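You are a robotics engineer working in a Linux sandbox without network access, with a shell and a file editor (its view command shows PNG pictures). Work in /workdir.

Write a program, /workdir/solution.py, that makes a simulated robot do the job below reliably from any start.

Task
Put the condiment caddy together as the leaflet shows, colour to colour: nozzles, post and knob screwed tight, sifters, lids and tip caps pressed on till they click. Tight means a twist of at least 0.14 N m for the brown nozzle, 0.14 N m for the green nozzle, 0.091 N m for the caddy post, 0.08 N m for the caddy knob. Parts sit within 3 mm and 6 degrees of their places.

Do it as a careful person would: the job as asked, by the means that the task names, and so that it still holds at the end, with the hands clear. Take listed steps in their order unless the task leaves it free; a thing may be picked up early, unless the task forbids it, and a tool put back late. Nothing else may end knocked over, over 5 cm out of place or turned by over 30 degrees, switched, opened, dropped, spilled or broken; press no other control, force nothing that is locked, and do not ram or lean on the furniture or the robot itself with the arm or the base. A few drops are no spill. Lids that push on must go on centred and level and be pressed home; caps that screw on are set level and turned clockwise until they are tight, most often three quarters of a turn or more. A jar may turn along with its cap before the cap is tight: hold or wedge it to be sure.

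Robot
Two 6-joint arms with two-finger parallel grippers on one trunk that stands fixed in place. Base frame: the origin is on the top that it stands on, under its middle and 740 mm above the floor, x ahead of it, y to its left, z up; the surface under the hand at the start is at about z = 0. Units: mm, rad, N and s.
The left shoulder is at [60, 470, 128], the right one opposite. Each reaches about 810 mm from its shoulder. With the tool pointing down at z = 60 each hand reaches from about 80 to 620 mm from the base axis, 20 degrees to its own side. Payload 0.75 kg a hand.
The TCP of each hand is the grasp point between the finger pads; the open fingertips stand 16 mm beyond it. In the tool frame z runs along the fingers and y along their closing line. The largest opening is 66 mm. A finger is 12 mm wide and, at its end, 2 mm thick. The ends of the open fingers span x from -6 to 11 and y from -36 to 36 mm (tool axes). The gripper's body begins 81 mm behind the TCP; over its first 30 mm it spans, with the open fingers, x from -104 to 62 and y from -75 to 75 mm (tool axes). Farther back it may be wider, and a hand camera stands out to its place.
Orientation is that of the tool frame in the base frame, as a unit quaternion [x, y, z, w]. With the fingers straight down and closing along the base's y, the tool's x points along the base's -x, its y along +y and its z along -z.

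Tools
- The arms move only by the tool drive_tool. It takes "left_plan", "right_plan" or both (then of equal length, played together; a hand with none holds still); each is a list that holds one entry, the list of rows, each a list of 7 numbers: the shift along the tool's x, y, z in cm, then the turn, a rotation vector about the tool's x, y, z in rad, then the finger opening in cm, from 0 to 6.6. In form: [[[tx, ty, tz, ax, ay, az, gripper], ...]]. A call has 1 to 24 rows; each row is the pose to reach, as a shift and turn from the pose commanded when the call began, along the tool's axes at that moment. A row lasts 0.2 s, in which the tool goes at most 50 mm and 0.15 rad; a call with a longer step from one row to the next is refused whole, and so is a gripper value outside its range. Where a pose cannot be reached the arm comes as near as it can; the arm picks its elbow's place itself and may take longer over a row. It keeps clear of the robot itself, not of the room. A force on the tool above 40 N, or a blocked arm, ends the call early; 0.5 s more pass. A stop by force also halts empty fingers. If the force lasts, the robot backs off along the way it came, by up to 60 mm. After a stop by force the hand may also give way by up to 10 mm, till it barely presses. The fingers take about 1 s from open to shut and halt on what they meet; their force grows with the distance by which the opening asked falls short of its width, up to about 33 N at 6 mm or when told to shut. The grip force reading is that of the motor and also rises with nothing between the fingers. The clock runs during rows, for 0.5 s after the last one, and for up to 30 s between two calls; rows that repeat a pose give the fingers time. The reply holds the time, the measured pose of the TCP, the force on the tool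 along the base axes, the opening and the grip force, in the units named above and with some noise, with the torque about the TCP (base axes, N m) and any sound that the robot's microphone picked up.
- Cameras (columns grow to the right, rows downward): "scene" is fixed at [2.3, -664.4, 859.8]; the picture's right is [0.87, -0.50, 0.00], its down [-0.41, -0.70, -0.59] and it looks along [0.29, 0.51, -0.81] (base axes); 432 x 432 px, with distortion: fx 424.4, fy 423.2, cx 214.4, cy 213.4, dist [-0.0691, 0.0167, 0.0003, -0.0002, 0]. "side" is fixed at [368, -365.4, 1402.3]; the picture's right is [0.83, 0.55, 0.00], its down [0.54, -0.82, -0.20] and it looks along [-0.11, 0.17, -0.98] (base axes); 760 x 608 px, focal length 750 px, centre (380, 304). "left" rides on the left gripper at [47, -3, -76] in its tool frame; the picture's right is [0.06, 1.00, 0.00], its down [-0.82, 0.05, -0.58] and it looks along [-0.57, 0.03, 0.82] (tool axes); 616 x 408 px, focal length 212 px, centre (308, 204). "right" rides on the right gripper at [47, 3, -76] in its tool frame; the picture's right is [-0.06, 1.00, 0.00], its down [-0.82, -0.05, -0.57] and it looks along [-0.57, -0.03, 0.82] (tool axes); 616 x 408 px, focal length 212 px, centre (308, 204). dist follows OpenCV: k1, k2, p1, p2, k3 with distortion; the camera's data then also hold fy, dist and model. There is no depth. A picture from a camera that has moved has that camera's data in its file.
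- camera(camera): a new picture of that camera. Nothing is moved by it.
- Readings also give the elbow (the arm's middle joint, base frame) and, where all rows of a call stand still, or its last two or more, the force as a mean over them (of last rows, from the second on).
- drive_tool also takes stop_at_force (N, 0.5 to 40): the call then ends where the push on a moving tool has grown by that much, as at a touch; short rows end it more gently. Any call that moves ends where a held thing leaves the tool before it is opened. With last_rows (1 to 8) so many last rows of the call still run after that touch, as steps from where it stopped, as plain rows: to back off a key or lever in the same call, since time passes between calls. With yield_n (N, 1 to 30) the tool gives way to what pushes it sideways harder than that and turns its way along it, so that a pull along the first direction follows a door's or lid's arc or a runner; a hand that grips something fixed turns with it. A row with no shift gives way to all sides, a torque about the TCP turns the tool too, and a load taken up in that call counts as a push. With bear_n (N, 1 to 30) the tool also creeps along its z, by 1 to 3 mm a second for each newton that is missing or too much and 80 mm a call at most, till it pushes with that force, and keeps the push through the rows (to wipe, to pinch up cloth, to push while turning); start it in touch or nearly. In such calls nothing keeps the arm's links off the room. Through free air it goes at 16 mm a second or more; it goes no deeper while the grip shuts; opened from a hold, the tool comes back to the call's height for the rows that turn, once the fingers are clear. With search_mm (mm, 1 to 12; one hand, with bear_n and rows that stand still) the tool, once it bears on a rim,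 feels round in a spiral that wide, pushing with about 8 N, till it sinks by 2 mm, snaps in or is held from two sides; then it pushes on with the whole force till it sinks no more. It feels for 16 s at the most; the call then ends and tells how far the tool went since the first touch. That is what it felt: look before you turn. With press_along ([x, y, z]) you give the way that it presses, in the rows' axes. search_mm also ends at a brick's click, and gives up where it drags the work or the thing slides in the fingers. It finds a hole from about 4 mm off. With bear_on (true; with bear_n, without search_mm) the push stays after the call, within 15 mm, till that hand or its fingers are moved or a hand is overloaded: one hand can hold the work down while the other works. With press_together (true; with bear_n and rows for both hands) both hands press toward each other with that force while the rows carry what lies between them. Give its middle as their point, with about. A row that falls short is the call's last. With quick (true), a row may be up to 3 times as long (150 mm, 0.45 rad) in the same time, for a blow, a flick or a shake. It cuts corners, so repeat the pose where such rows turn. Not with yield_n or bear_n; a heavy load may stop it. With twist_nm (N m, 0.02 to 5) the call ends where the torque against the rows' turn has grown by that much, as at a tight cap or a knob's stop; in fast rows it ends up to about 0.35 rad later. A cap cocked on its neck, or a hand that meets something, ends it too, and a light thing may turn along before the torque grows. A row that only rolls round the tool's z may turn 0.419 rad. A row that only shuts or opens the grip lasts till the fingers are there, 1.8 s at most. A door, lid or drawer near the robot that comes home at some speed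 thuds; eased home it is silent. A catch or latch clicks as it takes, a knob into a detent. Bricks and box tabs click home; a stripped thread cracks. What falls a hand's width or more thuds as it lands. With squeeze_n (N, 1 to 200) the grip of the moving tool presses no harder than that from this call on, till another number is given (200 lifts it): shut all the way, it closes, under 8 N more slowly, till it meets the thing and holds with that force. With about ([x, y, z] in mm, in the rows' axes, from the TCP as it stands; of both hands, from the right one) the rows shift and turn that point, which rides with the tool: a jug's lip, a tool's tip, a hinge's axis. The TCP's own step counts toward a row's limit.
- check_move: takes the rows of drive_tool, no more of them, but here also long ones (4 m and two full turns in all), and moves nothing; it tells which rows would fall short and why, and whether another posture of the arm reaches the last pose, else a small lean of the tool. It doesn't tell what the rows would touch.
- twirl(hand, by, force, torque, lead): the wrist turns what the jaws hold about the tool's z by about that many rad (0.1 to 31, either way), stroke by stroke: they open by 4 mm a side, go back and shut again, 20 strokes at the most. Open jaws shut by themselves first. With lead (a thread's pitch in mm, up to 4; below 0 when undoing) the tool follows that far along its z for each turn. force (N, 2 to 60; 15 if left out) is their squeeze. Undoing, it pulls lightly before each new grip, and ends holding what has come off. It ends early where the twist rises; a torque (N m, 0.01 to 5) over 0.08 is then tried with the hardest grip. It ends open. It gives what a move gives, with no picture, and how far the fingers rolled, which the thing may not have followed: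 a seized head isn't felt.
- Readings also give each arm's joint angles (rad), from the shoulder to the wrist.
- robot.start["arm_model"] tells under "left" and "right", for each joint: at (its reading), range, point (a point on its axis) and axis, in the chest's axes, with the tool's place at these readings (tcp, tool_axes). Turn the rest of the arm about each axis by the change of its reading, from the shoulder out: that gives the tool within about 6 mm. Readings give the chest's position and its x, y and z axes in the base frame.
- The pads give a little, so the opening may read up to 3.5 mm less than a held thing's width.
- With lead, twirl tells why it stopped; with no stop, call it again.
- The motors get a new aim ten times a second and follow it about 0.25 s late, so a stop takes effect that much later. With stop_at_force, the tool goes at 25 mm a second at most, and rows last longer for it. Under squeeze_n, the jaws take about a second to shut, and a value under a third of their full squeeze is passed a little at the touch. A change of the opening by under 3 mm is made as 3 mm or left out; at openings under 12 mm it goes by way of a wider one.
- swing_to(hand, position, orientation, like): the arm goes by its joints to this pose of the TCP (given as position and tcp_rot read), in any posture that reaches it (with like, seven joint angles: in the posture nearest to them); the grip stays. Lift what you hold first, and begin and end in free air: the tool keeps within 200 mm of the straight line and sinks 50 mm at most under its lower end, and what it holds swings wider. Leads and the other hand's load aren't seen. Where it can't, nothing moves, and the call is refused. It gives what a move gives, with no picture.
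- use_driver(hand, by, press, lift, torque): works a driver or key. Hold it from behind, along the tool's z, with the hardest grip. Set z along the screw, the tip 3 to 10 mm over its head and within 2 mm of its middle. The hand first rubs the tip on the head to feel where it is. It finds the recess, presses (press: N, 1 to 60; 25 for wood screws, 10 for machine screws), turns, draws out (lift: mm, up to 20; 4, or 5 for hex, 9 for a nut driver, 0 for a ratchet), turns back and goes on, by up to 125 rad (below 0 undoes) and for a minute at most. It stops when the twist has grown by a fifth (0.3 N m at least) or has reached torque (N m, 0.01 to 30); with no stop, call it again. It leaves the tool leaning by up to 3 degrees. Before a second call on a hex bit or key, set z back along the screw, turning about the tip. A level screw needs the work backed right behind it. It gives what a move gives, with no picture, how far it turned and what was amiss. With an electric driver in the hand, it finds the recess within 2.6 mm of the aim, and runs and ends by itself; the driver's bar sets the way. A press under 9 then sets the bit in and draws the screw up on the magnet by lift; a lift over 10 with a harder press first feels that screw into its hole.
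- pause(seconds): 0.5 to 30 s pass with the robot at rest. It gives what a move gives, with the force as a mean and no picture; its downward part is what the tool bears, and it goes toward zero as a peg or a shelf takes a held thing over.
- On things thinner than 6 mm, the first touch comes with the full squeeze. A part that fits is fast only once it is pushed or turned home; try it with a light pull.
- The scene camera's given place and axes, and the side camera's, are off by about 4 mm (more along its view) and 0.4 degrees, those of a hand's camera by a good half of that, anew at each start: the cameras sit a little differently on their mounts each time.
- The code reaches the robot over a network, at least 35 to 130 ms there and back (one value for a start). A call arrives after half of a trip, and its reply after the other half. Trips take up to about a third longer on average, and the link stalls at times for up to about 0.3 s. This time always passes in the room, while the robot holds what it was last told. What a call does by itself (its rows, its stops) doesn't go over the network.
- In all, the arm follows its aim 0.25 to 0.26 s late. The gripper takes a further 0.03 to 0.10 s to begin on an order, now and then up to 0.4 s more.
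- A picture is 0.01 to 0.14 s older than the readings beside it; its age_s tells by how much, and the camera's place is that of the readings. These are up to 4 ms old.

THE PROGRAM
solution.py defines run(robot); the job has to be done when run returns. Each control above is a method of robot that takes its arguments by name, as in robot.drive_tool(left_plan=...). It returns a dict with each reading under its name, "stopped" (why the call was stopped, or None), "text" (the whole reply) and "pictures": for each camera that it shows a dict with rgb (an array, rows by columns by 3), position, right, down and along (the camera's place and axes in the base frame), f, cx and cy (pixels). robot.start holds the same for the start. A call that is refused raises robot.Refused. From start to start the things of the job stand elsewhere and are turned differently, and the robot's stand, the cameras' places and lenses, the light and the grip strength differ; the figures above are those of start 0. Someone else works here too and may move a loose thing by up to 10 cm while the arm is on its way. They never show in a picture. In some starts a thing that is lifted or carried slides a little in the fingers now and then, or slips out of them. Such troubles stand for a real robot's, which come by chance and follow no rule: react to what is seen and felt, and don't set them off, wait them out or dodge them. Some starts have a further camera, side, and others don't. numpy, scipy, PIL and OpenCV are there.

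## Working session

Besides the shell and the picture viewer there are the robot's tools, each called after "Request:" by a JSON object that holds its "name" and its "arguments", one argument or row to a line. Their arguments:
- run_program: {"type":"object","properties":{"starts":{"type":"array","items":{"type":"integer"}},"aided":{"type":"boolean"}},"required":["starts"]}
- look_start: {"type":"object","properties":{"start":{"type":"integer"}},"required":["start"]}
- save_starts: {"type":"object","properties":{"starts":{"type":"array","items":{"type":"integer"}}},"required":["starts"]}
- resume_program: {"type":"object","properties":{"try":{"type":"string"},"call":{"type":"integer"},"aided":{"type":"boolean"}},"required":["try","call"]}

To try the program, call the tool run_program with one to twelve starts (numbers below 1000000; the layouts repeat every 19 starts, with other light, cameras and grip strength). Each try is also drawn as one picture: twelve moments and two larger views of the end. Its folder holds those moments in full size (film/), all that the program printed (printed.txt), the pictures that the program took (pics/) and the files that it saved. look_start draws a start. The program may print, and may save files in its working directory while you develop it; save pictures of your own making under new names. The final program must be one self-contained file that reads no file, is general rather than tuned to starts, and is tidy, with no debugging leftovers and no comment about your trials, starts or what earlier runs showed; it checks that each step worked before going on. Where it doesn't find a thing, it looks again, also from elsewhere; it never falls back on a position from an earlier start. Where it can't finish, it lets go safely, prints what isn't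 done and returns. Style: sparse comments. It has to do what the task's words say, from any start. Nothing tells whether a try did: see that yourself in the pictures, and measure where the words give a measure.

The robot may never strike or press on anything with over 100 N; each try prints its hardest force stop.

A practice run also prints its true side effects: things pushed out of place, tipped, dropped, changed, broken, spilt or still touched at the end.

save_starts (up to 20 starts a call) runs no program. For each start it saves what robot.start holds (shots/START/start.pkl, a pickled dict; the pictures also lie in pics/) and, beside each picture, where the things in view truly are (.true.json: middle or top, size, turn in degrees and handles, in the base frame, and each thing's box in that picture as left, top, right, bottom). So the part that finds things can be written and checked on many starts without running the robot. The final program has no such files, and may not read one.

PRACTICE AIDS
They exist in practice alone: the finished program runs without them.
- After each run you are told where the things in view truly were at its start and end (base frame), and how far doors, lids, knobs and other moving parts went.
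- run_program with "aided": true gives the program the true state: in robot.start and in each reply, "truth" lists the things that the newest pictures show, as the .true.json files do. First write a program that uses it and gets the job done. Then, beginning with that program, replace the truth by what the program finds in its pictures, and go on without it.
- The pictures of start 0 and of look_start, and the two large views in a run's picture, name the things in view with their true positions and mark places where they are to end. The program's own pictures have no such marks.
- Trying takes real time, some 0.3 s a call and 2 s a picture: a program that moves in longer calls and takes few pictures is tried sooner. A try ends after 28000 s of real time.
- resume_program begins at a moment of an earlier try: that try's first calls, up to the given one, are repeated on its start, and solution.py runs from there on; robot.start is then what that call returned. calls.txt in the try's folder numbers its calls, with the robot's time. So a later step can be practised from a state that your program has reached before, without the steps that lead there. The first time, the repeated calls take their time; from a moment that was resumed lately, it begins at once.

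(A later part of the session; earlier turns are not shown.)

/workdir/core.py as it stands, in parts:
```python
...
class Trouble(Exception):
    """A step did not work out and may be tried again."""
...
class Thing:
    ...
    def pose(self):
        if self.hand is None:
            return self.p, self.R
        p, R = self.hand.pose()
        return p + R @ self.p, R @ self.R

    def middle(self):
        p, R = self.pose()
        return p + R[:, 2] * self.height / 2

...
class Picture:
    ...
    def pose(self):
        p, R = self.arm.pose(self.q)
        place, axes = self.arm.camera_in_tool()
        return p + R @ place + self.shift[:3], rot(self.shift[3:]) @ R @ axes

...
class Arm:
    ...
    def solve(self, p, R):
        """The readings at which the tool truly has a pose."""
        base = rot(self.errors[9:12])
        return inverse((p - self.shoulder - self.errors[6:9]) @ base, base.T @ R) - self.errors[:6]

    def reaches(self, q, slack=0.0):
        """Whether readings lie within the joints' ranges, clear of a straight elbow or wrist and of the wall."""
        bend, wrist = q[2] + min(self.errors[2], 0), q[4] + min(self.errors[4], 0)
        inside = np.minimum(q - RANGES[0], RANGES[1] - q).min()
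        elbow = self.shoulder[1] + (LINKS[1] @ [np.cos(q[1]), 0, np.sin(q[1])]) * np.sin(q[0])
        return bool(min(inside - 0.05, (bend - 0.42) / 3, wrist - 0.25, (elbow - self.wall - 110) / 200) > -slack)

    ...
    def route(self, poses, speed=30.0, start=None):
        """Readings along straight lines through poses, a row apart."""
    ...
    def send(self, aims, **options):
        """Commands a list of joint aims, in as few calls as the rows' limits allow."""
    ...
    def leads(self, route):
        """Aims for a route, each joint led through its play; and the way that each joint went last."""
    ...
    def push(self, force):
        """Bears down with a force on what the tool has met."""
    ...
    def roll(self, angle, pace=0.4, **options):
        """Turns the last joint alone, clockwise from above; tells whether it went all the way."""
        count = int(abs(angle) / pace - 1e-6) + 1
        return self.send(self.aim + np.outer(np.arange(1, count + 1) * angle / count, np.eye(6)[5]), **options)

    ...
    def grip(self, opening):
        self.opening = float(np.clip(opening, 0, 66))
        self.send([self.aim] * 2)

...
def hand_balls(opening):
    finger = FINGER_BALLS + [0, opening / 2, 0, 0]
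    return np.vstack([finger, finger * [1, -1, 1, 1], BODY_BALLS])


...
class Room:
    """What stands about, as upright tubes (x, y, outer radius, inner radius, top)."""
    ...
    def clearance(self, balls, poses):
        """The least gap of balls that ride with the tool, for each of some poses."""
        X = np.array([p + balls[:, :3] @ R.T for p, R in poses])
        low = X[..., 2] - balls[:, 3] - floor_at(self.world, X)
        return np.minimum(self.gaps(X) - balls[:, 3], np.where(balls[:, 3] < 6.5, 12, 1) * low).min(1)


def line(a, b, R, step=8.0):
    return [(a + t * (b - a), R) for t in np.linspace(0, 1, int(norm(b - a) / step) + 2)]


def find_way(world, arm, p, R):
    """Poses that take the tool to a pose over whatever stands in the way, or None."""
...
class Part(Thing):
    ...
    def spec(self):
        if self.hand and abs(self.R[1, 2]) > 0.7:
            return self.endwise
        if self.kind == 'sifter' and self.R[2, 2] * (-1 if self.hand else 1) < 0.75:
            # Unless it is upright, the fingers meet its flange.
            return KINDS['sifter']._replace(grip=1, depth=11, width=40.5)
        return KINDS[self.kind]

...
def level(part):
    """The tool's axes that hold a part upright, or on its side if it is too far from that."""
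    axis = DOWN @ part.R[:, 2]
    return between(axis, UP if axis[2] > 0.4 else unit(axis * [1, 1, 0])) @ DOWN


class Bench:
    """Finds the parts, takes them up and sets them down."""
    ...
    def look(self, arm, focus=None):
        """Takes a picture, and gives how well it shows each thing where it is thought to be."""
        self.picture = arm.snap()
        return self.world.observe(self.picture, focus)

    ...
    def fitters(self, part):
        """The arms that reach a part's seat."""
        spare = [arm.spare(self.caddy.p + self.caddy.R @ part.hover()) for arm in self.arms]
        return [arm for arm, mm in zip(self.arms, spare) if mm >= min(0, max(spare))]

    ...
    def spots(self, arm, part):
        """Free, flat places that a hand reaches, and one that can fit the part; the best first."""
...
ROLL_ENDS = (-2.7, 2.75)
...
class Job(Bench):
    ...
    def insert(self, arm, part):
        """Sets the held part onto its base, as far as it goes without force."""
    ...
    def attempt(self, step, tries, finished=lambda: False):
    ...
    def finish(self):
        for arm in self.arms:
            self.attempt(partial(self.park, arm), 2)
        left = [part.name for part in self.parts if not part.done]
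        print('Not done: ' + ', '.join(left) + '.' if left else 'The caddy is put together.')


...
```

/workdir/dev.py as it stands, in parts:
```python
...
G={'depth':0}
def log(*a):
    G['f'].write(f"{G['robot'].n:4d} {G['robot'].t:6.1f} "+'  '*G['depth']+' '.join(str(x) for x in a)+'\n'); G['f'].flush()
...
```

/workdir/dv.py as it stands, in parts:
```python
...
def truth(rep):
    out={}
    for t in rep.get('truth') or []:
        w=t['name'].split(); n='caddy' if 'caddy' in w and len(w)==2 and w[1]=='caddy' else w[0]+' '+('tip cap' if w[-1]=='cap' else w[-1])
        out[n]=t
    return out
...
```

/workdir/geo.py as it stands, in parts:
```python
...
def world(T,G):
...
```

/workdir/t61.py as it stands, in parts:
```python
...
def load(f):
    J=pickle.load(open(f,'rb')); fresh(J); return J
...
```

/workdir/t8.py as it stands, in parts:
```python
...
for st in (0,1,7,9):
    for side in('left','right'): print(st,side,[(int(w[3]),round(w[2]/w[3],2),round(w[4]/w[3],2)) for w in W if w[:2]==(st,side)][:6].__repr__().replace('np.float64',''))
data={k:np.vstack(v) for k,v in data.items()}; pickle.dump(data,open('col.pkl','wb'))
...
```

```bash
cd /workdir && cat > slip.py <<'E'
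# practice harness: lets parts fall early in a carry, to test the recovery
import sys,os; sys.path.insert(0,'/workdir')
import dev, core, numpy as np
from core import *
def go(robot,names,cap=1700,skip=()):
    start=int(os.getcwd().split('start')[-1]); rng=np.random.default_rng(start); todo=list(names[start]); dev.G['cap']=cap
    travel=core.travel
    def travel2(world,arm,p,R,within=None):
        part=arm.held
        if part is None or part.name not in todo: return travel(world,arm,p,R,within)
        todo.remove(part.name)
        way=find_way(world,arm,p,R); aims=arm.leads(arm.route(way,28))[0]; k=min(int(rng.integers(3,7)),len(aims)-1)
        arm.send(aims[:k]); arm.opening=min(arm.width+12,66); arm.send(aims[k:k+1]+aims[k:k+1]*2); arm.grip(0)
        s=f'DROP {part.name} call {dev.G["robot"].n} from {part.pose()[0].round()}'; dev.log(s); print(s)
        raise Trouble('test')
    core.travel=travel2
    adopt=Bench.adopt
    def adopt2(J,part,p,R):
        adopt(J,part,p,R)
        if dev.G['robot'].n>30:
            t=dev.G['robot'].truth.get(part.name,{}); print('  found',part.name,part.middle().round(),round(np.degrees(np.arccos(np.clip(R[2,2],-1,1)))),'truth',t.get('centre'),t.get('tilt'))
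    Bench.adopt=adopt2
    def exp(J):
        for part in J.parts:
            if part.name in skip or part.kind in skip: continue
            if part.kind=='post': J.attempt(J.review,2)
            if part.base is J.caddy or part.base.done:
                J.attempt(partial(J.install,part),4,lambda:part.done)
                if not part.done: print('FAILED',part.name)
        J.finish()
    # screwing is not under test
    Job.screw=lambda J,arm,part:(arm.push(6),arm.roll(min(ROLL_ENDS[1]-arm.q[5],5),.35))
    dev.go(robot,only=exp)
E
cat > solution.py <<'E'
import sys; sys.path.insert(0,'/workdir')
import slip
A=['yellow shaker','grey shaker','yellow sifter','red sifter','blue sifter','red lid','blue lid','green cruet','green nozzle','brown nozzle','brown tip cap','post','knob']
B=['red shaker','blue shaker','grey sifter','red sifter','yellow lid','grey lid','red lid','brown cruet','green nozzle','brown nozzle','green tip cap','post','knob']
def run(robot): slip.go(robot,{211:A,213:B,217:B,218:A})
E
python3 -c "print([(s,s%19) for s in (211,213,217,218)])"; python3 -c "import solution"
```

```text
[(211, 2), (213, 4), (217, 8), (218, 9)]
```

Request:
{"name": "run_program", "arguments": {
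  "starts": [211,213,217,218],
  "aided": true
}}

```text
start 211: the program ran to its end; ended at 2334 s after 1713 calls; force stops 0; side effects: none; picture: runs/043_start211/film.png
truly, at the start (base frame, mm): condiment caddy middle [332.0, -151.0, 16.0], turned -94.0 degrees; blue salt shaker middle [424.0, 240.0, 38.0], turned -102.0 degrees; grey pepper shaker middle [424.0, -380.0, 38.0], turned -78.0 degrees; brown soy sauce cruet middle [424.0, -450.0, 59.0], turned -114.0 degrees; red chilli shaker middle [419.0, 176.0, 38.0], turned -99.0 degrees; yellow garlic shaker middle [350.0, -520.0, 38.0], turned -78.0 degrees; green vinegar cruet middle [424.0, 100.0, 59.0], turned -66.0 degrees; blue sifter middle [294.0, -372.0, 11.0], turned 116.0 degrees; blue shaker lid middle [276.0, 100.0, 14.0], turned 90.0 degrees; grey sifter middle [276.0, 170.0, 11.0], turned 90.0 degrees; grey shaker lid middle [338.0, -295.0, 14.0], turned -58.0 degrees; brown nozzle middle [288.0, 10.0, 22.0], turned -128.0 degrees; brown tip cap middle [284.0, -440.0, 13.0], turned 89.0 degrees; red sifter middle [333.0, -449.0, 11.0], turned 98.0 degrees; red shaker lid middle [270.0, -291.0, 14.0], turned -103.0 degrees; yellow sifter middle [350.0, 100.0, 11.0], turned 90.0 degrees
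truly, at the end (base frame, mm): condiment caddy middle [330.0, -152.0, 16.0], turned -94.0 degrees; blue salt shaker middle [280.0, -119.0, 50.0], turned -54.0 degrees; grey pepper shaker middle [275.0, -179.0, 50.0], turned -23.0 degrees; brown soy sauce cruet middle [380.0, -187.0, 71.0], turned -141.0 degrees; red chilli shaker middle [326.0, -212.0, 50.0], turned -39.0 degrees; yellow garlic shaker middle [335.0, -92.0, 50.0], turned -77.0 degrees; green vinegar cruet middle [385.0, -126.0, 71.0], turned -152.0 degrees; blue sifter middle [280.0, -119.0, 81.0], turned -16.0 degrees; blue shaker lid middle [280.0, -119.0, 87.0], turned -67.0 degrees; grey sifter middle [275.0, -179.0, 81.0], turned 90.0 degrees; grey shaker lid middle [275.0, -179.0, 87.0], turned -163.0 degrees; brown nozzle middle [380.0, -187.0, 132.0], turned 31.0 degrees; brown tip cap middle [380.0, -187.0, 142.0], turned -57.0 degrees; red sifter middle [326.0, -212.0, 81.0], turned 129.0 degrees; red shaker lid middle [326.0, -212.0, 87.0], turned 141.0 degrees; yellow sifter middle [135.0, 111.0, 7.0], turned 58.0 degrees
.  59.] 0 truth [355.0, 66.0, 59.0] 0
green cruet seated; calls 1122-1182 t 1615 off [0.4 0.3 0. ]
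brown cruet seated; calls 1182-1208 t 1646 off [ 0.3 -0.5  0. ]
DROP green nozzle call 1220 from [ 364. -354.  157.]
Setback: test.
  found green nozzle [ 363. -361.   22.] 0 truth None None
green nozzle seated; calls 1223-1298 t 1760 off [-0.   0.1  0.1]
DROP brown nozzle call 1311 from [289.  13. 153.]
Setback: test.
  found brown nozzle [303.  14.  16.] 124 truth [300.0, 10.0, 17.0] 125
Setback: there is no room to set the brown nozzle down.
  found brown nozzle [294.  41.  21.] 90 truth [291.0, 39.0, 21.0] 90
brown nozzle seated; calls 1378-1479 t 2003 off [-0.1  0.1  0.2]
green tip cap seated; calls 1479-1535 t 2074 off [ 0.  -0.   0.1]
DROP brown tip cap call 1547 from [ 268. -391.   63.]
Setback: test.
  found brown tip cap [ 270. -415.   13.] 90 truth [268.0, -417.0, 14.0] 90
brown tip cap seated; calls 1550-1607 t 2174 off [ 0.1 -0.1  0.2]
DROP post call 1623 from [ 377. -291.  146.]
Setback: test.
  found post [ 396. -295.   88.] 0 truth None None
post seated; calls 1626-1663 t 2262 off [-0.  -0.1  0.1]
DROP knob call 1679 from [231. 116.  75.]
Setback: test.
  found knob [303. 140.  20.] 180 truth None None
Traceback (most recent call last):
  File "/workdir/dev.py", line 92, in go
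    if callable(only): return only(J)
                              ~~~~^^^
  File "/workdir/slip.py", line 28, in exp
    J.attempt(partial(J.install,part),4,lambda:part.done)
    ~~~~~~~~~^^^^^^^^^^^^^^^^^^^^^^^^^^^^^^^^^^^^^^^^^^^^
  File "/workdir/core.py", line 2036, in attempt
    return step()
  File "/workdir/dev.py", line 72, in install2
    install(J,part)
    ~~~~~~~^^^^^^^^
  File "/workdir/core.py", line 1945, in install
    arm = self.fetch(part)
  File "/workdir/core.py", line 1759, in fetch
    self.set_down(grip.arm)
    ~~~~~~~~~~~~~^^^^^^^^^^
  File "/workdir/dev.py", line 38, in g
    try: r=f(self,*a,**k)
           ~^^^^^^^^^^^^^
  File "/workdir/core.py", line 1677, in set_down
    self.withdraw(arm, part)
    ~~~~~~~~~~~~~^^^^^^^^^^^
  File "/workdir/dev.py", line 38, in g
    try: r=f(self,*a,**k)
           ~^^^^^^^^^^^^^
  File "/workdir/core.py", line 1614, in withdraw
    return self.look(arm, part)
           ~~~~~~~~~^^^^^^^^^^^
  File "/workdir/dev.py", line 54, in look2
    if G['robot'].n>G.get('cap',1500): raise RuntimeError('call cap')
                                       ^^^^^^^^^^^^^^^^^^^^^^^^^^^^^^
RuntimeError: call cap
cpu 167

start 213: the program ran to its end; ended at 2702 s after 1703 calls; force stops 0; side effects: none; picture: runs/043_start213/film.png
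truly, at the start (base frame, mm): condiment caddy middle [337.0, -127.0, 16.0], turned -90.0 degrees; blue salt shaker middle [424.0, 240.0, 38.0], turned -102.0 degrees; grey pepper shaker middle [424.0, -380.0, 38.0], turned -78.0 degrees; brown soy sauce cruet middle [424.0, -450.0, 59.0], turned -114.0 degrees; red chilli shaker middle [423.0, 173.0, 38.0], turned 105.0 degrees; yellow garlic shaker middle [350.0, -520.0, 38.0], turned -78.0 degrees; green vinegar cruet middle [412.0, 78.0, 59.0], turned -89.0 degrees; blue sifter middle [276.0, -380.0, 11.0], turned 90.0 degrees; blue shaker lid middle [276.0, 100.0, 14.0], turned 90.0 degrees; grey sifter middle [336.0, 172.0, 11.0], turned 130.0 degrees; grey shaker lid middle [350.0, -310.0, 14.0], turned 90.0 degrees; brown nozzle middle [320.0, 39.0, 22.0], turned -74.0 degrees; brown tip cap middle [276.0, -450.0, 17.0], turned 90.0 degrees; red sifter middle [337.0, -438.0, 11.0], turned -152.0 degrees; red shaker lid middle [276.0, -310.0, 14.0], turned 90.0 degrees; yellow sifter middle [350.0, 100.0, 11.0], turned 90.0 degrees
truly, at the end (base frame, mm): condiment caddy middle [337.0, -128.0, 16.0], turned -90.0 degrees; blue salt shaker middle [303.0, 143.0, 25.0], turned 10.0 degrees; brown soy sauce cruet middle [389.0, -158.0, 71.0], turned -132.0 degrees; red chilli shaker middle [337.0, -189.0, 50.0], turned 142.0 degrees; yellow garlic shaker middle [337.0, -68.0, 50.0], turned -74.0 degrees; green vinegar cruet middle [388.0, -98.0, 71.0], turned -176.0 degrees; blue sifter middle [276.0, -380.0, 11.0], turned 90.0 degrees; blue shaker lid middle [273.0, 97.0, 14.0], turned 89.0 degrees; grey sifter middle [285.0, -157.0, 81.0], turned -41.0 degrees; grey shaker lid middle [285.0, -157.0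, 87.0], turned 136.0 degrees; brown nozzle middle [389.0, -158.0, 132.0], turned 151.0 degrees; brown tip cap middle [276.0, -450.0, 17.0], turned 90.0 degrees; red sifter middle [337.0, -189.0, 81.0], turned -159.0 degrees; red shaker lid middle [337.0, -189.0, 87.0], turned 118.0 degrees; yellow sifter middle [337.0, -68.0, 81.0], turned 38.0 degrees; yellow shaker lid middle [337.0, -68.0, 87.0], turned -179.0 degrees
07.  119.]
Setback: test.
  found grey lid [ 348. -307.   14.] 180 truth [354.0, -307.0, 14.0] 0
grey lid seated; calls 1175-1210 t 1955 off [ 0.1 -0.   0.4]
green cruet seated; calls 1210-1265 t 2023 off [0.3 0.6 0. ]
DROP brown cruet call 1277 from [ 405. -428.  117.]
Setback: test.
  found brown cruet [ 417. -448.   59.] 0 truth [425.0, -448.0, 59.0] 0
brown cruet seated; calls 1280-1315 t 2085 off [0.1 0.3 0. ]
DROP green nozzle call 1329 from [ 345. -369.  156.]
Setback: test.
  found green nozzle [ 342. -376.   22.] 0 truth None None
green nozzle seated; calls 1332-1403 t 2197 off [-0.1  0.   0.2]
DROP brown nozzle call 1416 from [303.  22. 156.]
Setback: test.
  found brown nozzle [318.  -7.  16.] 124 truth [319.0, -20.0, 15.0] 140
  found brown nozzle [309. -22.  12.] 124 truth [319.0, -20.0, 15.0] 140
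Setback: no hand can get at the brown nozzle.
  found brown nozzle [312. -19.  12.] 124 truth [319.0, -20.0, 15.0] 140
  found brown nozzle [ 108. -154.   12.] 124 truth [115.0, -155.0, 12.0] 124
brown nozzle seated; calls 1497-1668 t 2632 off [-0.1  0.1  0.3]
DROP green tip cap call 1691 from [329.  33.  55.]
Setback: test.
  found green tip cap [357.  20.  13.] 90 truth None None
Traceback (most recent call last):
  File "/workdir/dev.py", line 92, in go
    if callable(only): return only(J)
                              ~~~~^^^
  File "/workdir/slip.py", line 28, in exp
    J.attempt(partial(J.install,part),4,lambda:part.done)
    ~~~~~~~~~^^^^^^^^^^^^^^^^^^^^^^^^^^^^^^^^^^^^^^^^^^^^
  File "/workdir/core.py", line 2036, in attempt
    return step()
  File "/workdir/dev.py", line 72, in install2
    install(J,part)
    ~~~~~~~^^^^^^^^
  File "/workdir/core.py", line 1945, in install
    arm = self.fetch(part)
  File "/workdir/core.py", line 1755, in fetch
    if self.grasp(grip):
       ~~~~~~~~~~^^^^^^
  File "/workdir/dev.py", line 38, in g
    try: r=f(self,*a,**k)
           ~^^^^^^^^^^^^^
  File "/workdir/core.py", line 1527, in grasp
    if not self.confirm(part, self.view(arm, above, np.arctan2(-R[1, 0], -R[0, 0]), part), before):
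                              ~~~~~~~~~^^^^^^^^^^^^^^^^^^^^^^^^^^^^^^^^^^^^^^^^^^^^^^^^^^
  File "/workdir/core.py", line 1350, in view
    return self.look(arm, focus)
           ~~~~~~~~~^^^^^^^^^^^^
  File "/workdir/dev.py", line 54, in look2
    if G['robot'].n>G.get('cap',1500): raise RuntimeError('call cap')
                                       ^^^^^^^^^^^^^^^^^^^^^^^^^^^^^^
RuntimeError: call cap
cpu 253

start 217: the program ran to its end; ended at 1894 s after 1324 calls; force stops 0; side effects: none; picture: runs/043_start217/film.png
truly, at the start (base frame, mm): condiment caddy middle [339.0, -145.0, 16.0], turned -91.0 degrees; blue salt shaker middle [424.0, 240.0, 38.0], turned -102.0 degrees; grey pepper shaker middle [424.0, -380.0, 38.0], turned -78.0 degrees; brown soy sauce cruet middle [424.0, -450.0, 59.0], turned -114.0 degrees; red chilli shaker middle [425.0, 164.0, 38.0], turned -6.0 degrees; yellow garlic shaker middle [350.0, -520.0, 38.0], turned -78.0 degrees; green vinegar cruet middle [415.0, 37.0, 59.0], turned -114.0 degrees; blue sifter middle [276.0, -380.0, 11.0], turned 90.0 degrees; blue shaker lid middle [276.0, 100.0, 14.0], turned 90.0 degrees; grey sifter middle [276.0, 170.0, 11.0], turned 90.0 degrees; grey shaker lid middle [350.0, -310.0, 14.0], turned 90.0 degrees; brown nozzle middle [276.0, 30.0, 22.0], turned 90.0 degrees; brown tip cap middle [276.0, -450.0, 17.0], turned 90.0 degrees; red sifter middle [350.0, -450.0, 11.0], turned 90.0 degrees; red shaker lid middle [276.0, -310.0, 14.0], turned 90.0 degrees; yellow sifter middle [350.0, 100.0, 11.0], turned 90.0 degrees
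truly, at the end (base frame, mm): condiment caddy middle [337.0, -150.0, 16.0], turned -92.0 degrees; blue salt shaker middle [286.0, -118.0, 50.0], turned -31.0 degrees; grey pepper shaker middle [283.0, -178.0, 50.0], turned -19.0 degrees; brown soy sauce cruet middle [388.0, -183.0, 71.0], turned -144.0 degrees; red chilli shaker middle [335.0, -209.0, 50.0], turned -2.0 degrees; yellow garlic shaker middle [338.0, -90.0, 50.0], turned -79.0 degrees; green vinegar cruet middle [390.0, -123.0, 71.0], turned 170.0 degrees; blue sifter middle [286.0, -118.0, 81.0], turned 89.0 degrees; blue shaker lid middle [286.0, -118.0, 87.0], turned 133.0 degrees; grey sifter middle [283.0, -178.0, 81.0], turned 88.0 degrees; grey shaker lid middle [283.0, -178.0, 87.0], turned -26.0 degrees; brown nozzle middle [388.0, -183.0, 132.0], turned 20.0 degrees; brown tip cap middle [388.0, -183.0, 142.0], turned 89.0 degrees; red sifter middle [335.0, -209.0, 81.0], turned 154.0 degrees; red shaker lid middle [335.0, -209.0, 87.0], turned -11.0 degrees; yellow sifter middle [338.0, -90.0, 81.0], turned 133.0 degrees
uth [318.0, 220.0, 25.0] 90
DROP knob call 186 from [207. 182.  28.]
Setback: test.
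blue shaker seated; calls 189-260 t 359 off [0.6 0.4 0.1]
yellow sifter seated; calls 260-310 t 422 off [ 0.1 -0.1  0.1]
DROP red sifter call 321 from [ 349. -393.  115.]
Setback: test.
  found red sifter [ 351. -421.   11.] 0 truth [351.0, -422.0, 11.0] 0
red sifter seated; calls 324-361 t 486 off [-0.  -0.2 -0.1]
DROP grey sifter call 373 from [206.  31.  51.]
Setback: test.
  found grey sifter [180.  50.   7.] 0 truth [186.0, 52.0, 7.0] 0
grey sifter seated; calls 376-414 t 558 off [ 0.2 -0.1  0.2]
blue sifter seated; calls 414-445 t 593 off [0.3 0.  0.4]
DROP yellow lid call 459 from [281. 145.  51.]
Setback: test.
  found yellow lid [279. 158.  14.] 0 truth None None
yellow lid seated; calls 462-516 t 689 off [ 0.1 -0.   0.1]
DROP red lid call 527 from [ 299. -267.  116.]
Setback: test.
  found red lid [ 288. -289.   14.] 0 truth [290.0, -289.0, 18.0] 11
red lid seated; calls 530-565 t 756 off [ 0.  -0.   0.2]
DROP grey lid call 576 from [ 330. -270.  117.]
Setback: test.
  found grey lid [ 339. -298.   14.] 0 truth [341.0, -297.0, 14.0] 0
grey lid seated; calls 579-631 t 862 off [0.2 0.1 0.4]
blue lid seated; calls 631-683 t 926 off [-0.  -0.   0.3]
green cruet seated; calls 683-734 t 994 off [-0.9  1.   0. ]
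DROP brown cruet call 745 from [ 425. -449.  122.]
Setback: test.
  found brown cruet [ 426. -451.   59.] 0 truth [425.0, -450.0, 59.0] 0
brown cruet seated; calls 748-779 t 1055 off [ 0.1 -0.1  0. ]
DROP green nozzle call 790 from [ 350. -380.  157.]
Setback: test.
  found green nozzle [ 351. -379.   22.] 0 truth None None
green nozzle seated; calls 793-860 t 1166 off [-0.1  0.   0.2]
DROP brown nozzle call 871 from [274.  29. 156.]
Setback: test.
  found brown nozzle [273.  29.  22.] 0 truth [277.0, 30.0, 22.0] 0
brown nozzle seated; calls 874-942 t 1289 off [-0.1  0.1  0.3]
DROP green tip cap call 956 from [295.  -6.  54.]
Setback: test.
  found green tip cap [246.  -4.  13.] 90 truth None None
green tip cap seated; calls 959-1042 t 1432 off [ 0.  -0.   0.1]
brown tip cap seated; calls 1042-1070 t 1464 off [0.1 0.  0.1]
DROP post call 1083 from [ 425. -310.  145.]
Setback: test.
  found post [ 420. -313.   88.] 0 truth None None
post seated; calls 1086-1157 t 1674 off [-0.  -0.1  0.2]
  found knob [201. 191.  16.] 0 truth None None
Setback: the knob did not go onto its base.
knob seated; calls 1298-1323 t 1891 off [0. 0. 0.]
The caddy is put together.
cpu 187

start 218: the program ran to its end; ended at 2337 s after 1702 calls; force stops 0; side effects: caddy knob is still touched; picture: runs/043_start218/film.png
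truly, at the start (base frame, mm): condiment caddy middle [316.0, -148.0, 16.0], turned -8.0 degrees; blue salt shaker middle [424.0, 240.0, 38.0], turned -102.0 degrees; grey pepper shaker middle [424.0, -380.0, 38.0], turned -78.0 degrees; brown soy sauce cruet middle [424.0, -450.0, 59.0], turned -114.0 degrees; red chilli shaker middle [373.0, 175.0, 38.0], turned 157.0 degrees; yellow garlic shaker middle [350.0, -520.0, 38.0], turned -78.0 degrees; green vinegar cruet middle [424.0, 100.0, 59.0], turned -66.0 degrees; blue sifter middle [276.0, -380.0, 11.0], turned 90.0 degrees; blue shaker lid middle [295.0, 87.0, 14.0], turned -179.0 degrees; grey sifter middle [276.0, 170.0, 11.0], turned 90.0 degrees; grey shaker lid middle [350.0, -310.0, 14.0], turned 90.0 degrees; brown nozzle middle [298.0, 13.0, 22.0], turned 170.0 degrees; brown tip cap middle [263.0, -439.0, 13.0], turned -79.0 degrees; red sifter middle [350.0, -450.0, 11.0], turned 90.0 degrees; red shaker lid middle [275.0, -295.0, 14.0], turned -18.0 degrees; yellow sifter middle [350.0, 100.0, 11.0], turned 90.0 degrees
truly, at the end (base frame, mm): condiment caddy middle [316.0, -150.0, 16.0], turned -8.0 degrees; blue salt shaker middle [279.0, -196.0, 50.0], turned -134.0 degrees; grey pepper shaker middle [339.0, -206.0, 50.0], turned 12.0 degrees; brown soy sauce cruet middle [354.0, -104.0, 71.0], turned 109.0 degrees; red chilli shaker middle [375.0, -159.0, 50.0], turned 156.0 degrees; yellow garlic shaker middle [258.0, -141.0, 50.0], turned 17.0 degrees; green vinegar cruet middle [294.0, -95.0, 71.0], turned 180.0 degrees; blue sifter middle [279.0, -196.0, 81.0], turned 134.0 degrees; blue shaker lid middle [279.0, -196.0, 87.0], turned 179.0 degrees; grey sifter middle [339.0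, -206.0, 81.0], turned 90.0 degrees; grey shaker lid middle [339.0, -206.0, 87.0], turned 59.0 degrees; brown nozzle middle [354.0, -104.0, 132.0], turned 32.0 degrees; brown tip cap middle [354.0, -104.0, 142.0], turned 180.0 degrees; red sifter middle [375.0, -159.0, 81.0], turned 86.0 degrees; red shaker lid middle [375.0, -159.0, 87.0], turned 165.0 degrees; yellow sifter middle [79.0, 106.0, 7.0], turned 83.0 degrees
 call 1116 from [182. -27.  29.]
Setback: test.
  found blue lid [201.  -7.  10.] 0 truth [197.0, -11.0, 10.0] 0
blue lid seated; calls 1119-1157 t 1622 off [0.  0.  0.3]
DROP green cruet call 1171 from [311. 150.  52.]
Setback: test.
  found green cruet [336. 143.  59.] 0 truth [331.0, 138.0, 59.0] 0
green cruet seated; calls 1174-1235 t 1719 off [0.5 0.4 0. ]
brown cruet seated; calls 1235-1267 t 1755 off [-0.5  1.   0. ]
DROP green nozzle call 1278 from [ 327. -341.  155.]
Setback: test.
  found green nozzle [ 327. -349.   22.] 0 truth None None
green nozzle seated; calls 1281-1358 t 1869 off [-0.1  0.1  0.2]
DROP brown nozzle call 1370 from [304.  15. 131.]
Setback: test.
  found brown nozzle [303.  14.  22.] 0 truth [297.0, 11.0, 22.0] 0
brown nozzle seated; calls 1373-1450 t 1992 off [-0.1 -0.   0.2]
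green tip cap seated; calls 1450-1507 t 2066 off [ 0.  -0.   0.1]
DROP brown tip cap call 1522 from [ 261. -425.   61.]
Setback: test.
  found brown tip cap [ 261. -400.   16.] 0 truth [255.0, -404.0, 17.0] 180
brown tip cap seated; calls 1525-1610 t 2202 off [ 0.1 -0.   0.1]
DROP post call 1627 from [ 424. -299.  146.]
Setback: test.
  found post [ 432. -307.   88.] 0 truth None None
post seated; calls 1630-1670 t 2288 off [ 0.  -0.1  0.1]
DROP knob call 1684 from [222. 101.  51.]
Setback: test.
  found knob [207. 128.  18.] 90 truth None None
Traceback (most recent call last):
  File "/workdir/dev.py", line 92, in go
    if callable(only): return only(J)
                              ~~~~^^^
  File "/workdir/slip.py", line 28, in exp
    J.attempt(partial(J.install,part),4,lambda:part.done)
    ~~~~~~~~~^^^^^^^^^^^^^^^^^^^^^^^^^^^^^^^^^^^^^^^^^^^^
  File "/workdir/core.py", line 2036, in attempt
    return step()
  File "/workdir/dev.py", line 72, in install2
    install(J,part)
    ~~~~~~~^^^^^^^^
  File "/workdir/core.py", line 1945, in install
    arm = self.fetch(part)
  File "/workdir/core.py", line 1756, in fetch
    self.lift(grip)
    ~~~~~~~~~^^^^^^
  File "/workdir/dev.py", line 38, in g
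    try: r=f(self,*a,**k)
           ~^^^^^^^^^^^^^
  File "/workdir/core.py", line 1555, in lift
    self.inspect(arm, fresh=True)
    ~~~~~~~~~~~~^^^^^^^^^^^^^^^^^
  File "/workdir/core.py", line 1568, in inspect
    seen = self.look(arm, focus)
  File "/workdir/dev.py", line 54, in look2
    if G['robot'].n>G.get('cap',1500): raise RuntimeError('call cap')
                                       ^^^^^^^^^^^^^^^^^^^^^^^^^^^^^^
RuntimeError: call cap
cpu 160
```

```bash
cd /workdir && for s in 211 213 218 217; do echo == $s; grep -v "Setback: test\|^ *File\|^    \|Traceback" runs/043_start$s/printed.txt | sed -E 's/ t [0-9]+ off.*//; s/seated; calls//; s/ from \[.*//; s/Setback: //; s/  +/ /g' | awk '/green cruet/{exit} {print}' | tr '\n' ';' | cut -c1-2600; echo; done
```

```text
== 211
missing after survey [];DROP yellow shaker call 34; found yellow shaker [ 351. -529. 38.] 0 truth [348.0, -533.0, 38.0] 0;yellow shaker 37-70;red shaker 70-125;DROP grey shaker call 137; found grey shaker [ 429. -376. 38.] 0 truth [427.0, -379.0, 38.0] 0;grey shaker 140-180;blue shaker 180-231;DROP yellow sifter call 243; found yellow sifter [342. 65. 11.] 180 truth [342.0, 63.0, 11.0] 180; found yellow sifter [ 99. 122. 7.] 180 truth [99.0, 120.0, 7.0] 180; found yellow sifter [111. 125. 7.] 180 truth [109.0, 124.0, 7.0] 180; found yellow sifter [147. 95. 7.] 180 truth [143.0, 92.0, 7.0] 180; found yellow sifter [153. 95. 7.] 180 truth [152.0, 94.0, 7.0] 180;the yellow sifter could not be stood up within reach.; found yellow sifter [138. 89. 7.] 180 truth [134.0, 88.0, 7.0] 180; found yellow sifter [144. 104. 7.] 180 truth [142.0, 101.0, 7.0] 180; found yellow sifter [147. 107. 7.] 180 truth [146.0, 106.0, 7.0] 180; found yellow sifter [144. 89. 7.] 180 truth [139.0, 86.0, 7.0] 180; found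 yellow sifter [144. 89. 7.] 180 truth [143.0, 85.0, 7.0] 180;the yellow sifter could not be stood up within reach.; found yellow sifter [150. 107. 7.] 180 truth [145.0, 105.0, 7.0] 180; found yellow sifter [141. 92. 7.] 180 truth [137.0, 88.0, 7.0] 180; found yellow sifter [141. 110. 7.] 180 truth [139.0, 109.0, 7.0] 180; found yellow sifter [ 99. 116. 7.] 180 truth [96.0, 114.0, 7.0] 180; found yellow sifter [ 96. 122. 7.] 180 truth [97.0, 118.0, 7.0] 180;the yellow sifter could not be stood up within reach.;FAILED yellow sifter;DROP red sifter call 759; found red sifter [ 336. -445. 11.] 0 truth [334.0, -448.0, 11.0] 0;red sifter 762-798;grey sifter 798-857;DROP blue sifter call 869; found blue sifter [ 297. -313. 11.] 180 truth [295.0, -318.0, 20.0] 30; found blue sifter [ 300. -316. 23.] 104 truth [295.0, -318.0, 20.0] 30; found blue sifter [ 117. -148. 7.] 0 truth [113.0, -151.0, 7.0] 0;blue sifter 872-960;DROP red lid call 972; found red lid [ 270. -289. 14.] 0 truth [267.0, -292.0, 14.0] 0;red lid 975-1011;grey lid 1011-1048;DROP blue lid call 1060; found blue lid [147. -7. 10.] 0 truth [146.0, -8.0, 10.0] 0;blue lid 1063-1103;

== 213
missing after survey [];yellow shaker 22-55;DROP red shaker call 71; found red shaker [372. 146. 38.] 0 truth [379.0, 146.0, 38.0] 0;red shaker 74-130;grey shaker 130-157;DROP blue shaker call 170; found blue shaker [330. 179. 38.] 0 truth [334.0, 174.0, 52.0] 0; found blue shaker [363. 146. 25.] 90 truth [334.0, 174.0, 52.0] 0; found blue shaker [345. 176. 25.] 90 truth [334.0, 174.0, 52.0] 0; found blue shaker [327. 176. 38.] 0 truth [334.0, 174.0, 52.0] 0; found blue shaker [339. 194. 25.] 90 truth [334.0, 174.0, 52.0] 0; found blue shaker [315. 161. 25.] 90 truth [334.0, 174.0, 52.0] 0;the blue shaker was not found.; found blue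 shaker [351. 176. 25.] 90 truth [334.0, 174.0, 52.0] 0; found blue shaker [312. 188. 25.] 90 truth [334.0, 174.0, 52.0] 0; found blue shaker [345. 155. 25.] 90 truth [334.0, 174.0, 52.0] 0;the blue shaker was not found.;the blue shaker was not found.;FAILED blue shaker; found yellow lid [345. 254. 14.] 0 truth None None; found yellow sifter [348. 74. 11.] 0 truth [356.0, 72.0, 11.0] 0;yellow sifter 693-756;DROP red sifter call 767; found red sifter [ 324. -439. 11.] 0 truth [332.0, -440.0, 11.0] 0;red sifter 770-809; found grey sifter [330. 209. 11.] 180 truth [339.0, 210.0, 11.0] 0;DROP grey sifter call 829; found grey sifter [240. 191. 11.] 180 truth [251.0, 187.0, 15.0] 13;the fingers did not close on the grey sifter.; found grey sifter [243. 188. 23.] 104 truth [250.0, 187.0, 15.0] 14; found grey sifter [321. 158. 23.] 104 truth [250.0, 187.0, 15.0] 14;no hand can get at the grey sifter.; found blue lid [264. 98. 14.] 0 truth [274.0, 97.0, 14.0] 0; found grey sifter [246. 188. 11.] 0 truth [250.0, 187.0, 15.0] 14;grey sifter 925-1029;DROP yellow lid call 1043; found yellow lid [351. 260. 14.] 0 truth None None;yellow lid 1046-1107;DROP red lid call 1119; found red lid [ 267. -310. 14.] 0 truth [274.0, -310.0, 14.0] 0;red lid 1122-1158;DROP grey lid call 1172; found grey lid [ 348. -307. 14.] 180 truth [354.0, -307.0, 14.0] 0;grey lid 1175-1210;

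== 218
missing after survey [];DROP yellow shaker call 36; found yellow shaker [ 351. -526. 25.] 90 truth [345.0, -528.0, 25.0] 90;yellow shaker 39-95;red shaker 95-151;DROP grey shaker call 162; found grey shaker [ 411. -376. 38.] 0 truth [404.0, -381.0, 38.0] 0;grey shaker 165-197;blue shaker 197-247;DROP yellow sifter call 260; found yellow sifter [162. 80. 7.] 180 truth [155.0, 76.0, 7.0] 180; found yellow sifter [ 99. 119. 7.] 180 truth [96.0, 116.0, 7.0] 180; found yellow sifter [102. 119. 7.] 180 truth [96.0, 118.0, 7.0] 180; found yellow sifter [102. 110. 7.] 180 truth [95.0, 106.0, 7.0] 180; found yellow sifter [ 93. 110. 7.] 180 truth [89.0, 108.0, 7.0] 180;the yellow sifter could not be stood up within reach.; found yellow sifter [102. 122. 7.] 180 truth [97.0, 119.0, 7.0] 180; found yellow sifter [ 99. 113. 7.] 180 truth [96.0, 107.0, 7.0] 180; found yellow sifter [ 99. 116. 7.] 180 truth [96.0, 115.0, 7.0] 180; found yellow sifter [126. 98. 7.] 180 truth [121.0, 95.0, 7.0] 180; found yellow sifter [ 78. 113. 7.] 180 truth [74.0, 112.0, 7.0] 180;the yellow sifter could not be stood up within reach.; found yellow sifter [ 99. 119. 7.] 180 truth [93.0, 116.0, 7.0] 180; found yellow sifter [ 96. 128. 7.] 180 truth [90.0, 125.0, 7.0] 180; found yellow sifter [ 99. 119. 7.] 180 truth [94.0, 117.0, 7.0] 180; found yellow sifter [102. 122. 7.] 180 truth [95.0, 120.0, 7.0] 180; found yellow sifter [ 99. 113. 7.] 180 truth [96.0, 107.0, 7.0] 180;the yellow sifter could not be stood up within reach.;FAILED yellow sifter;DROP red sifter call 775; found green nozzle [ 330. -361. 22.] 0 truth None None; found red sifter [ 360. -421. 11.] 0 truth [355.0, -425.0, 11.0] 0;red sifter 778-817;grey sifter 817-872;DROP blue sifter call 885; found blue sifter [ 282. -346. 11.] 0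 truth [278.0, -350.0, 11.0] 0;blue sifter 888-927;DROP red lid call 939; found red lid [ 261. -304. 14.] 0 truth [257.0, -306.0, 18.0] 11;red lid 942-1071;grey lid 1071-1104;DROP blue lid call 1116; found blue lid [201. -7. 10.] 0 truth [197.0, -11.0, 10.0] 0;blue lid 1119-1157;

== 217
missing after survey [];yellow shaker 22-46;DROP red shaker call 58; found yellow sifter [348. 74. 11.] 0 truth [352.0, 75.0, 11.0] 0; found green tip cap [339. 23. 13.] 90 truth None None; found red shaker [348. 116. 38.] 0 truth [351.0, 117.0, 38.0] 0;the red shaker met something above the table.;red shaker 100-128;grey shaker 128-153;DROP blue shaker call 165; found yellow lid [351. 263. 14.] 0 truth None None; found blue shaker [309. 221. 25.] 90 truth [318.0, 220.0, 25.0] 90;DROP knob call 186;blue shaker 189-260;yellow sifter 260-310;DROP red sifter call 321; found red sifter [ 351. -421. 11.] 0 truth [351.0, -422.0, 11.0] 0;red sifter 324-361;DROP grey sifter call 373; found grey sifter [180. 50. 7.] 0 truth [186.0, 52.0, 7.0] 0;grey sifter 376-414;blue sifter 414-445;DROP yellow lid call 459; found yellow lid [279. 158. 14.] 0 truth None None;yellow lid 462-516;DROP red lid call 527; found red lid [ 288. -289. 14.] 0 truth [290.0, -289.0, 18.0] 11;red lid 530-565;DROP grey lid call 576; found grey lid [ 339. -298. 14.] 0 truth [341.0, -297.0, 14.0] 0;grey lid 579-631;blue lid 631-683;
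```

```bash
cd /workdir && sed -n '/^def tray_distance/,$p' src/d_find.py; grep -n -B12 "TROUBLE there is no room" runs/043_start211/log.txt | grep -v LOOK | cut -c1-150 | head -14
```

```text
def tray_distance(local):
    """Signed distance to a tray's outline, for points in its frame."""
    d = abs(local[..., :2]) - TRAY_HALF + TRAY_CORNER
    return norm(np.maximum(d, 0)) + np.minimum(d.max(-1), 0) - TRAY_CORNER


def floor_at(world, X):
    """The height of what a loose thing would lie on."""
    z = np.zeros(X.shape[:-1])
    for thing in world.things:
        if thing.kind == 'tray':
            z = np.where(tray_distance((X - thing.p) @ thing.R) < 0, TRAY_FLOOR, z)
        elif thing.kind == 'caddy':
            z = np.where(norm((X - thing.p)[..., :2]) < thing.radius, DECK, z)
    return z


def unexplained(world, pic, colour):
    """A picture's likeness to a colour, and where it shows neither fingers nor a known part."""
    free = pic.free.copy()
    e = heading(np.arange(20) * TURN / 20)
    eye, axes = pic.pose()
    for thing in world.things:
        p, R = thing.pose()
        for shape, at, tint in thing.pieces:
            if (thing.kind != 'caddy' or tint == colour or tint == 'steel') and (p - eye) @ axes[:, 2] > 10:
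                circles = [pic.project(p + (at + (r + 0.7) * e + z * UP) @ R.T).clip(-3000, 3000) for r, z in shape if r > 0]
                for pair in zip(circles, circles[1:]):
                    cv2.fillConvexPoly(free, cv2.convexHull(np.vstack(pair).round().astype(np.int32)), 0)
    if colour == 'steel':
        # The trays' rims are pale bars as well.
        uv = np.dstack(np.meshgrid(*map(np.arange, pic.size))) - pic.centre
        rays = np.dstack([uv / pic.f, np.ones(free.shape)]) @ axes.T
        X = eye + rays * (0.7 * TRAY_RIM - eye[2]) / np.minimum(rays[..., 2:], -1e-3)
        for tray in Room(world).trays:
            free[abs(tray_distance((X - tray.p) @ tray.R) + 4) < 7] = 0
    return likeness(pic.plain, colour), free


def posture(thing, tilt, yaw):
    """A thing's axes and its middle's height when it rests at a tilt."""
    (r, z), tilt = PROFILES[thing.kind].T, np.radians(tilt)
    return rot(UP * yaw) @ rot([0, tilt, 0]), (r * np.sin(tilt) - (z - thing.height / 2) * np.cos(tilt)).max()


def postures(thing, fallen):
    tilts = [0, *TILTS.get(thing.kind, [90])] if fallen or thing.kind == 'tip cap' else [0]
    yaws = np.linspace(0, TURN, 12 * int(thing.height / 45 + 1), endpoint=False)
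    return [posture(thing, tilt, yaw) for tilt in tilts for yaw in (yaws if tilt % 180 else [0])]


def flipped(thing, p, R):
    return p + thing.height * R[:, 2], R * [1, -1, -1]


def resting(thing, R, xy):
    """How far a thing may be from where it was found; one that lies may be propped up on a rim."""
    if abs(R[2, 2]) > 0.7:
        return spread(xy, 0.3, 0.002)
    if thing.kind == 'tip cap':
        return spread(xy, 0.3, 0.002, 0.15)
    A, along = carry(-R[:, 2] * thing.height / 2), np.r_[R[:, 2] * thing.height / 20, 0, 0, 0]
    return A @ (spread(xy, 1.5, 0.05, 0.04 + 4 / thing.height) + np.outer(along, along)) @ A.T


def outline_scores(pics, maps, thing, R, middles):
    """How well a thing's outline parts its colour from other colours, at many places."""
    total, count = np.zeros((2, len(middles), 2))
    step = 5.5 if R[2, 2] < 0.7 and thing.height > 50 else 3
    blocks = np.unique((middles[:, :2] // 48).astype(int), axis=0, return_inverse=True)[1].ravel()
    for block in range(blocks.max() + 1):
        mine = blocks == block
        feet = middles[mine] - R[:, 2] * thing.height / 2
        for pic, (like, free) in zip(pics, maps):
            if norm(pic.pose()[0] - feet.mean(0)) > 480 or not pic.shows(pic.project(middles[mine])).any():
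                continue
            eye = (pic.pose()[0] - feet.mean(0)) @ R
            X, T, N, outline, _ = thing.edges(eye, thing.extent / 4 / norm(eye))
            across = unit(np.cross(T, X - eye))
            across *= np.sign((across * N).sum(1))[:, None]
            far, left = X + 3 * across, across @ np.cross(UP, eye) > 0
            keep = outline & ~cuts(PROFILES[thing.kind], far + 300 * unit(far - eye), eye)
            inner, outer = (pic.project(feet[:, None] + (X + k * across)[keep] @ R.T) for k in (0.5 - step, step))
            known, beside = (sample(free, uv, cv2.INTER_NEAREST) for uv in (inner, outer))
            weight = 1 / (keep.sum() + 1)
            contrast = np.minimum(norm(sample(pic.plain, inner) - sample(pic.plain, outer)) / 0.25, 1)
            inside = sample(like, inner)
            drop = inside * contrast if thing.colour in ('steel', 'wood') else inside - sample(like, outer)
            # A rim or a paper's edge passes for one side of the post, but not for both.
            sides = np.c_[left, ~left][keep] if thing.kind == 'post' else np.full((keep.sum(), 2), 0.5)
            total[mine] += weight * (known * np.where(beside, (drop + inside * contrast) / 2, 0.4 * inside)) @ sides
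            count[mine] += weight * known @ sides
    return (total / (count + 0.25)).min(1)


def holes(pics, thing, p, R):
    """How much the top of a thing looks like a ring of holes, from 0 to 1."""
    circles = np.array([r * heading(np.arange(36) * TURN / 36) for r in (5, 7, 9)])
    X = p + (circles + thing.height * UP) @ R.T
    ripples = []
    for pic in pics:
        uv = pic.project(X)
        if pic.shows(uv).all() and norm(p - pic.pose()[0]) < 450:
            value = sample(pic.plain, uv).max(2) + 0.01
            ripples.append(norm(abs(np.fft.rfft(value / value.mean())[:, 4:9])).max() / 18)
    return np.clip((np.median(ripples) - 0.02) / 0.025, 0, 1) if ripples else 0.5


def turned_round(world, pic, thing):
    """Whether a thing is the other way round, by its outline and by the darkness in its mouth."""
    ends = [(thing.p, thing.R), flipped(thing, thing.p, thing.R)]
    fits = [world.fit(pic, thing, *end, thing.leeway(1.5)) for end in ends]
    if not all(fits) or fits[1][0] < 0.42:
        return False
    inside, outside, percentile, dark = MOUTHS[thing.kind]
    facing = unit(pic.pose()[0] - thing.middle()) @ thing.R[:, 2]
    circle = heading(np.arange(16) * TURN / 16) @ thing.R.T
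    hole, rim = (sample(pic.plain, pic.project(ends[int(facing > 0)][0] + r * circle)).sum(1) for r in (inside, outside))
    hollow = np.clip((dark - np.percentile(hole, percentile) / (np.median(rim) + 1e-3)) / (0.66 - 0.66 * dark), -1, 1)
    return fits[1][0] - fits[0][0] + 0.08 * facing * hollow > 0.02


def candidates(world, pics, thing, grid, fallen=False):
    """Where a thing may be, as (score, p, R), the best first."""
    maps = [unexplained(world, pic, thing.colour) for pic in pics]
    peaks, kept = [], {}
    for R, lift in postures(thing, fallen):
        if lift not in kept:
            middles = grid + lift * UP
            if abs(R[2, 2]) < 0.7 and thing.height > 50:
                middles[grid[:, 2] == DECK, 2] += RING_TOP - DECK
                middles = middles[middles[:, 0] < Room(world).back - 15]
            core = 0.6 * min(thing.radius, lift) * np.vstack([EYE, -EYE[:2]])
            total, count = 0, 0.3
            for pic, (like, free) in zip(pics, maps):
                uv = pic.project(middles[:, None] + core)
                known = sample(free, uv, cv2.INTER_NEAREST) * (norm(middles - pic.pose()[0]) < 480)[:, None]
                total, count = total + (known * sample(like, uv)).mean(1), count + known.mean(1)
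            kept[lift] = middles[total / count > (0.2 if thing.colour == 'steel' else 0.33)]
        middles = kept[lift]
        scores = outline_scores(pics, maps, thing, R, middles) if len(middles) else np.zeros(1)
        for _ in range(3):
            i = scores.argmax()
            if scores[i] > 0.15:
                peaks.append((scores[i], middles[i] - R[:, 2] * thing.height / 2, R))
                scores[norm(middles - middles[i]) < thing.radius] = 0
    peaks.sort(key=lambda peak: -peak[0])
    out, peaks = [], peaks[:3 if len(kept) == 1 else 7]
    if thing.kind == 'post':
        peaks = peaks[:5] + [(score, *flipped(thing, p, R)) for score, p, R in peaks[:3] if R[2, 2] < 0.7]
    for score, p, R in peaks:
        if score < 0.6 * peaks[0][0]:
            continue
        fits = [fit for fit in (world.fit(pic, thing, p, R, resting(thing, R, 2)) for pic in pics) if fit]
        quality = sum(fit[0] * fit[1] for fit in fits) / (sum(fit[1] for fit in fits) + 10)
        score = 0.6 * quality + 0.4 * score
        if thing.kind in ('lid', 'sifter') and R[2, 2] > 0.7:
            score -= 0.25 * abs(holes(pics, thing, p, R) - (thing.kind == 'sifter'))
        out.append((score, p, R))
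    return sorted(out, key=lambda c: -c[0])
2250-1346 1826.3   l 7 [297.3  41.5  93.7] tilt [-0.6 -0.2] q6 -1.02 F [ 4.4 -4.5  0.2] T -0.03 w 46.8 
2252-1348 1829.7   l 13 [267.7  41.9  57.8] tilt [40.1 -0.2] q6 -1.90 F [ 0.4 -0.5  1.7] T 0.0 w 46.8 
2254-1350 1831.5   l 5 [297.9  43.3  30.8] tilt [40.4 -0. ] q6 -1.93 F [-0.9  3.5  1.8] T 0.0 w 46.8 
2255-1351 1832.7   l 2 [298.2  42.2  30.5] tilt [40.4 -0.3] q6 -1.93 F [-1.   3.3  1.1] T -0.01 w 32.8 
2256-1351 1832.7 = grasp True
2257-1351 1832.7 > lift Grip(left,brown nozzle,yaw -3.14,lean 0.79,open 47)
2258-1352 1833.9   l 3 [298.4  41.6  53.9] tilt [40.4 -0.4] q6 -1.87 F [-0.2  0.2 -1.5] T -0.01 w 32.8 
2260-1353 1833.9   in hand brown nozzle 0.75 [-1.7  0.  15.4] -> [-1.3  0.  15.5] axis [40.6 -0. ] -> [40.6 -0. ]
2261-1353 1833.9 > set_down left
2262:1353 1833.9   TROUBLE there is no room to set the brown nozzle down
2263-1353 1833.9 > recover
2264-1354 1835.2   l 2 [298.3  40.8  54.1] tilt [40.4 -0.5] q6 -1.87 F [ 0.2 -2.4 -1.2] T 0.05 w 32.8 
2265-1354 1835.2   > put_away left
2266-1355 1836.6     l 4 [298.2  41.1  78.9] tilt [40.4 -0.8] q6 -1.80 F [ 0.2  0.6 -2.1] T 0.0 w 32.8 
```

```bash
cd /workdir && cat > t68.py <<'E'
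from t61 import *
J=load('runs/043_start211/ck/1353 look.ck'); arm=J.arms[0]; part=arm.held; room=Room(J.world)
print(J.caddy.p,[a.side for a in J.fitters(part)],[(t.name,t.p.round()) for t in J.world.things if not t.support],[t.name for t in J.world.lost])
for spot in J.spots(arm,part):
    best=[]
    for yaw in YAWS:
        R=rot(UP*yaw)@level(part); p=spot-R@part.p; back=p-(part.height-part.spec.grip+25)*R[:,2]
        if all(arm.reaches(arm.solve(at,R)) for at in (p,p+25*UP,back)):
            B=hand_balls(part.spec.width+10); gs=[room.clearance(B[i:i+1],line(p,back,R,20)).min() for i in range(len(B))]; best.append((round(min(gs),1),B[np.argmin(gs)].tolist()))
    print(spot,len(best),max(best,default=None))
E
OMP_NUM_THREADS=1 python3 t68.py | sed 's/np.float64//; s/array//g'
```

```text
[ 334.39 -148.07   -0.15] ['right'] [('caddy', ([ 334., -148.,   -0.])), ('tray', ([352., 138.,   0.])), ('tray', ([ 354., -412.,   -0.])), ('knob', ([278., 243.,   4.])), ('yellow lid', ([352., 244.,   3.])), ('green tip cap', ([408.,  42.,  13.])), ('brown tip cap', ([ 288., -425.,   13.])), ('post', ([ 428., -307.,    4.])), ('socket', ([ 428., -307.,    4.])), ('brown nozzle', ([-2.,  0., 15.]))] ['yellow sifter']
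[165. -60.   0.] 11 ((2.9), [-92.0, 10.0, -115.0, 21.0])
[150. -15.   0.] 14 ((2.9), [-92.0, 10.0, -115.0, 21.0])
[195. -30.   0.] 14 ((2.9), [-92.0, 10.0, -115.0, 21.0])
[120.  30.   0.] 16 ((-2.3), [-92.0, -10.0, -115.0, 21.0])
[180.  15.   0.] 16 ((2.9), [-92.0, 10.0, -115.0, 21.0])
[120. -60.   0.] 12 ((-0.9), [-92.0, 10.0, -115.0, 21.0])
[300.  45.   4.] 14 ((4.7), [0.5, 22.8, 14.5, 1.8])
[225. -60.   0.] 11 ((4.7), [0.5, 22.8, 14.5, 1.8])
[ 120. -105.    0.] 10 ((1.1), [-92.0, 10.0, -115.0, 21.0])
[195. -90.   0.] 9 ((4.7), [0.5, 22.8, 14.5, 1.8])
```

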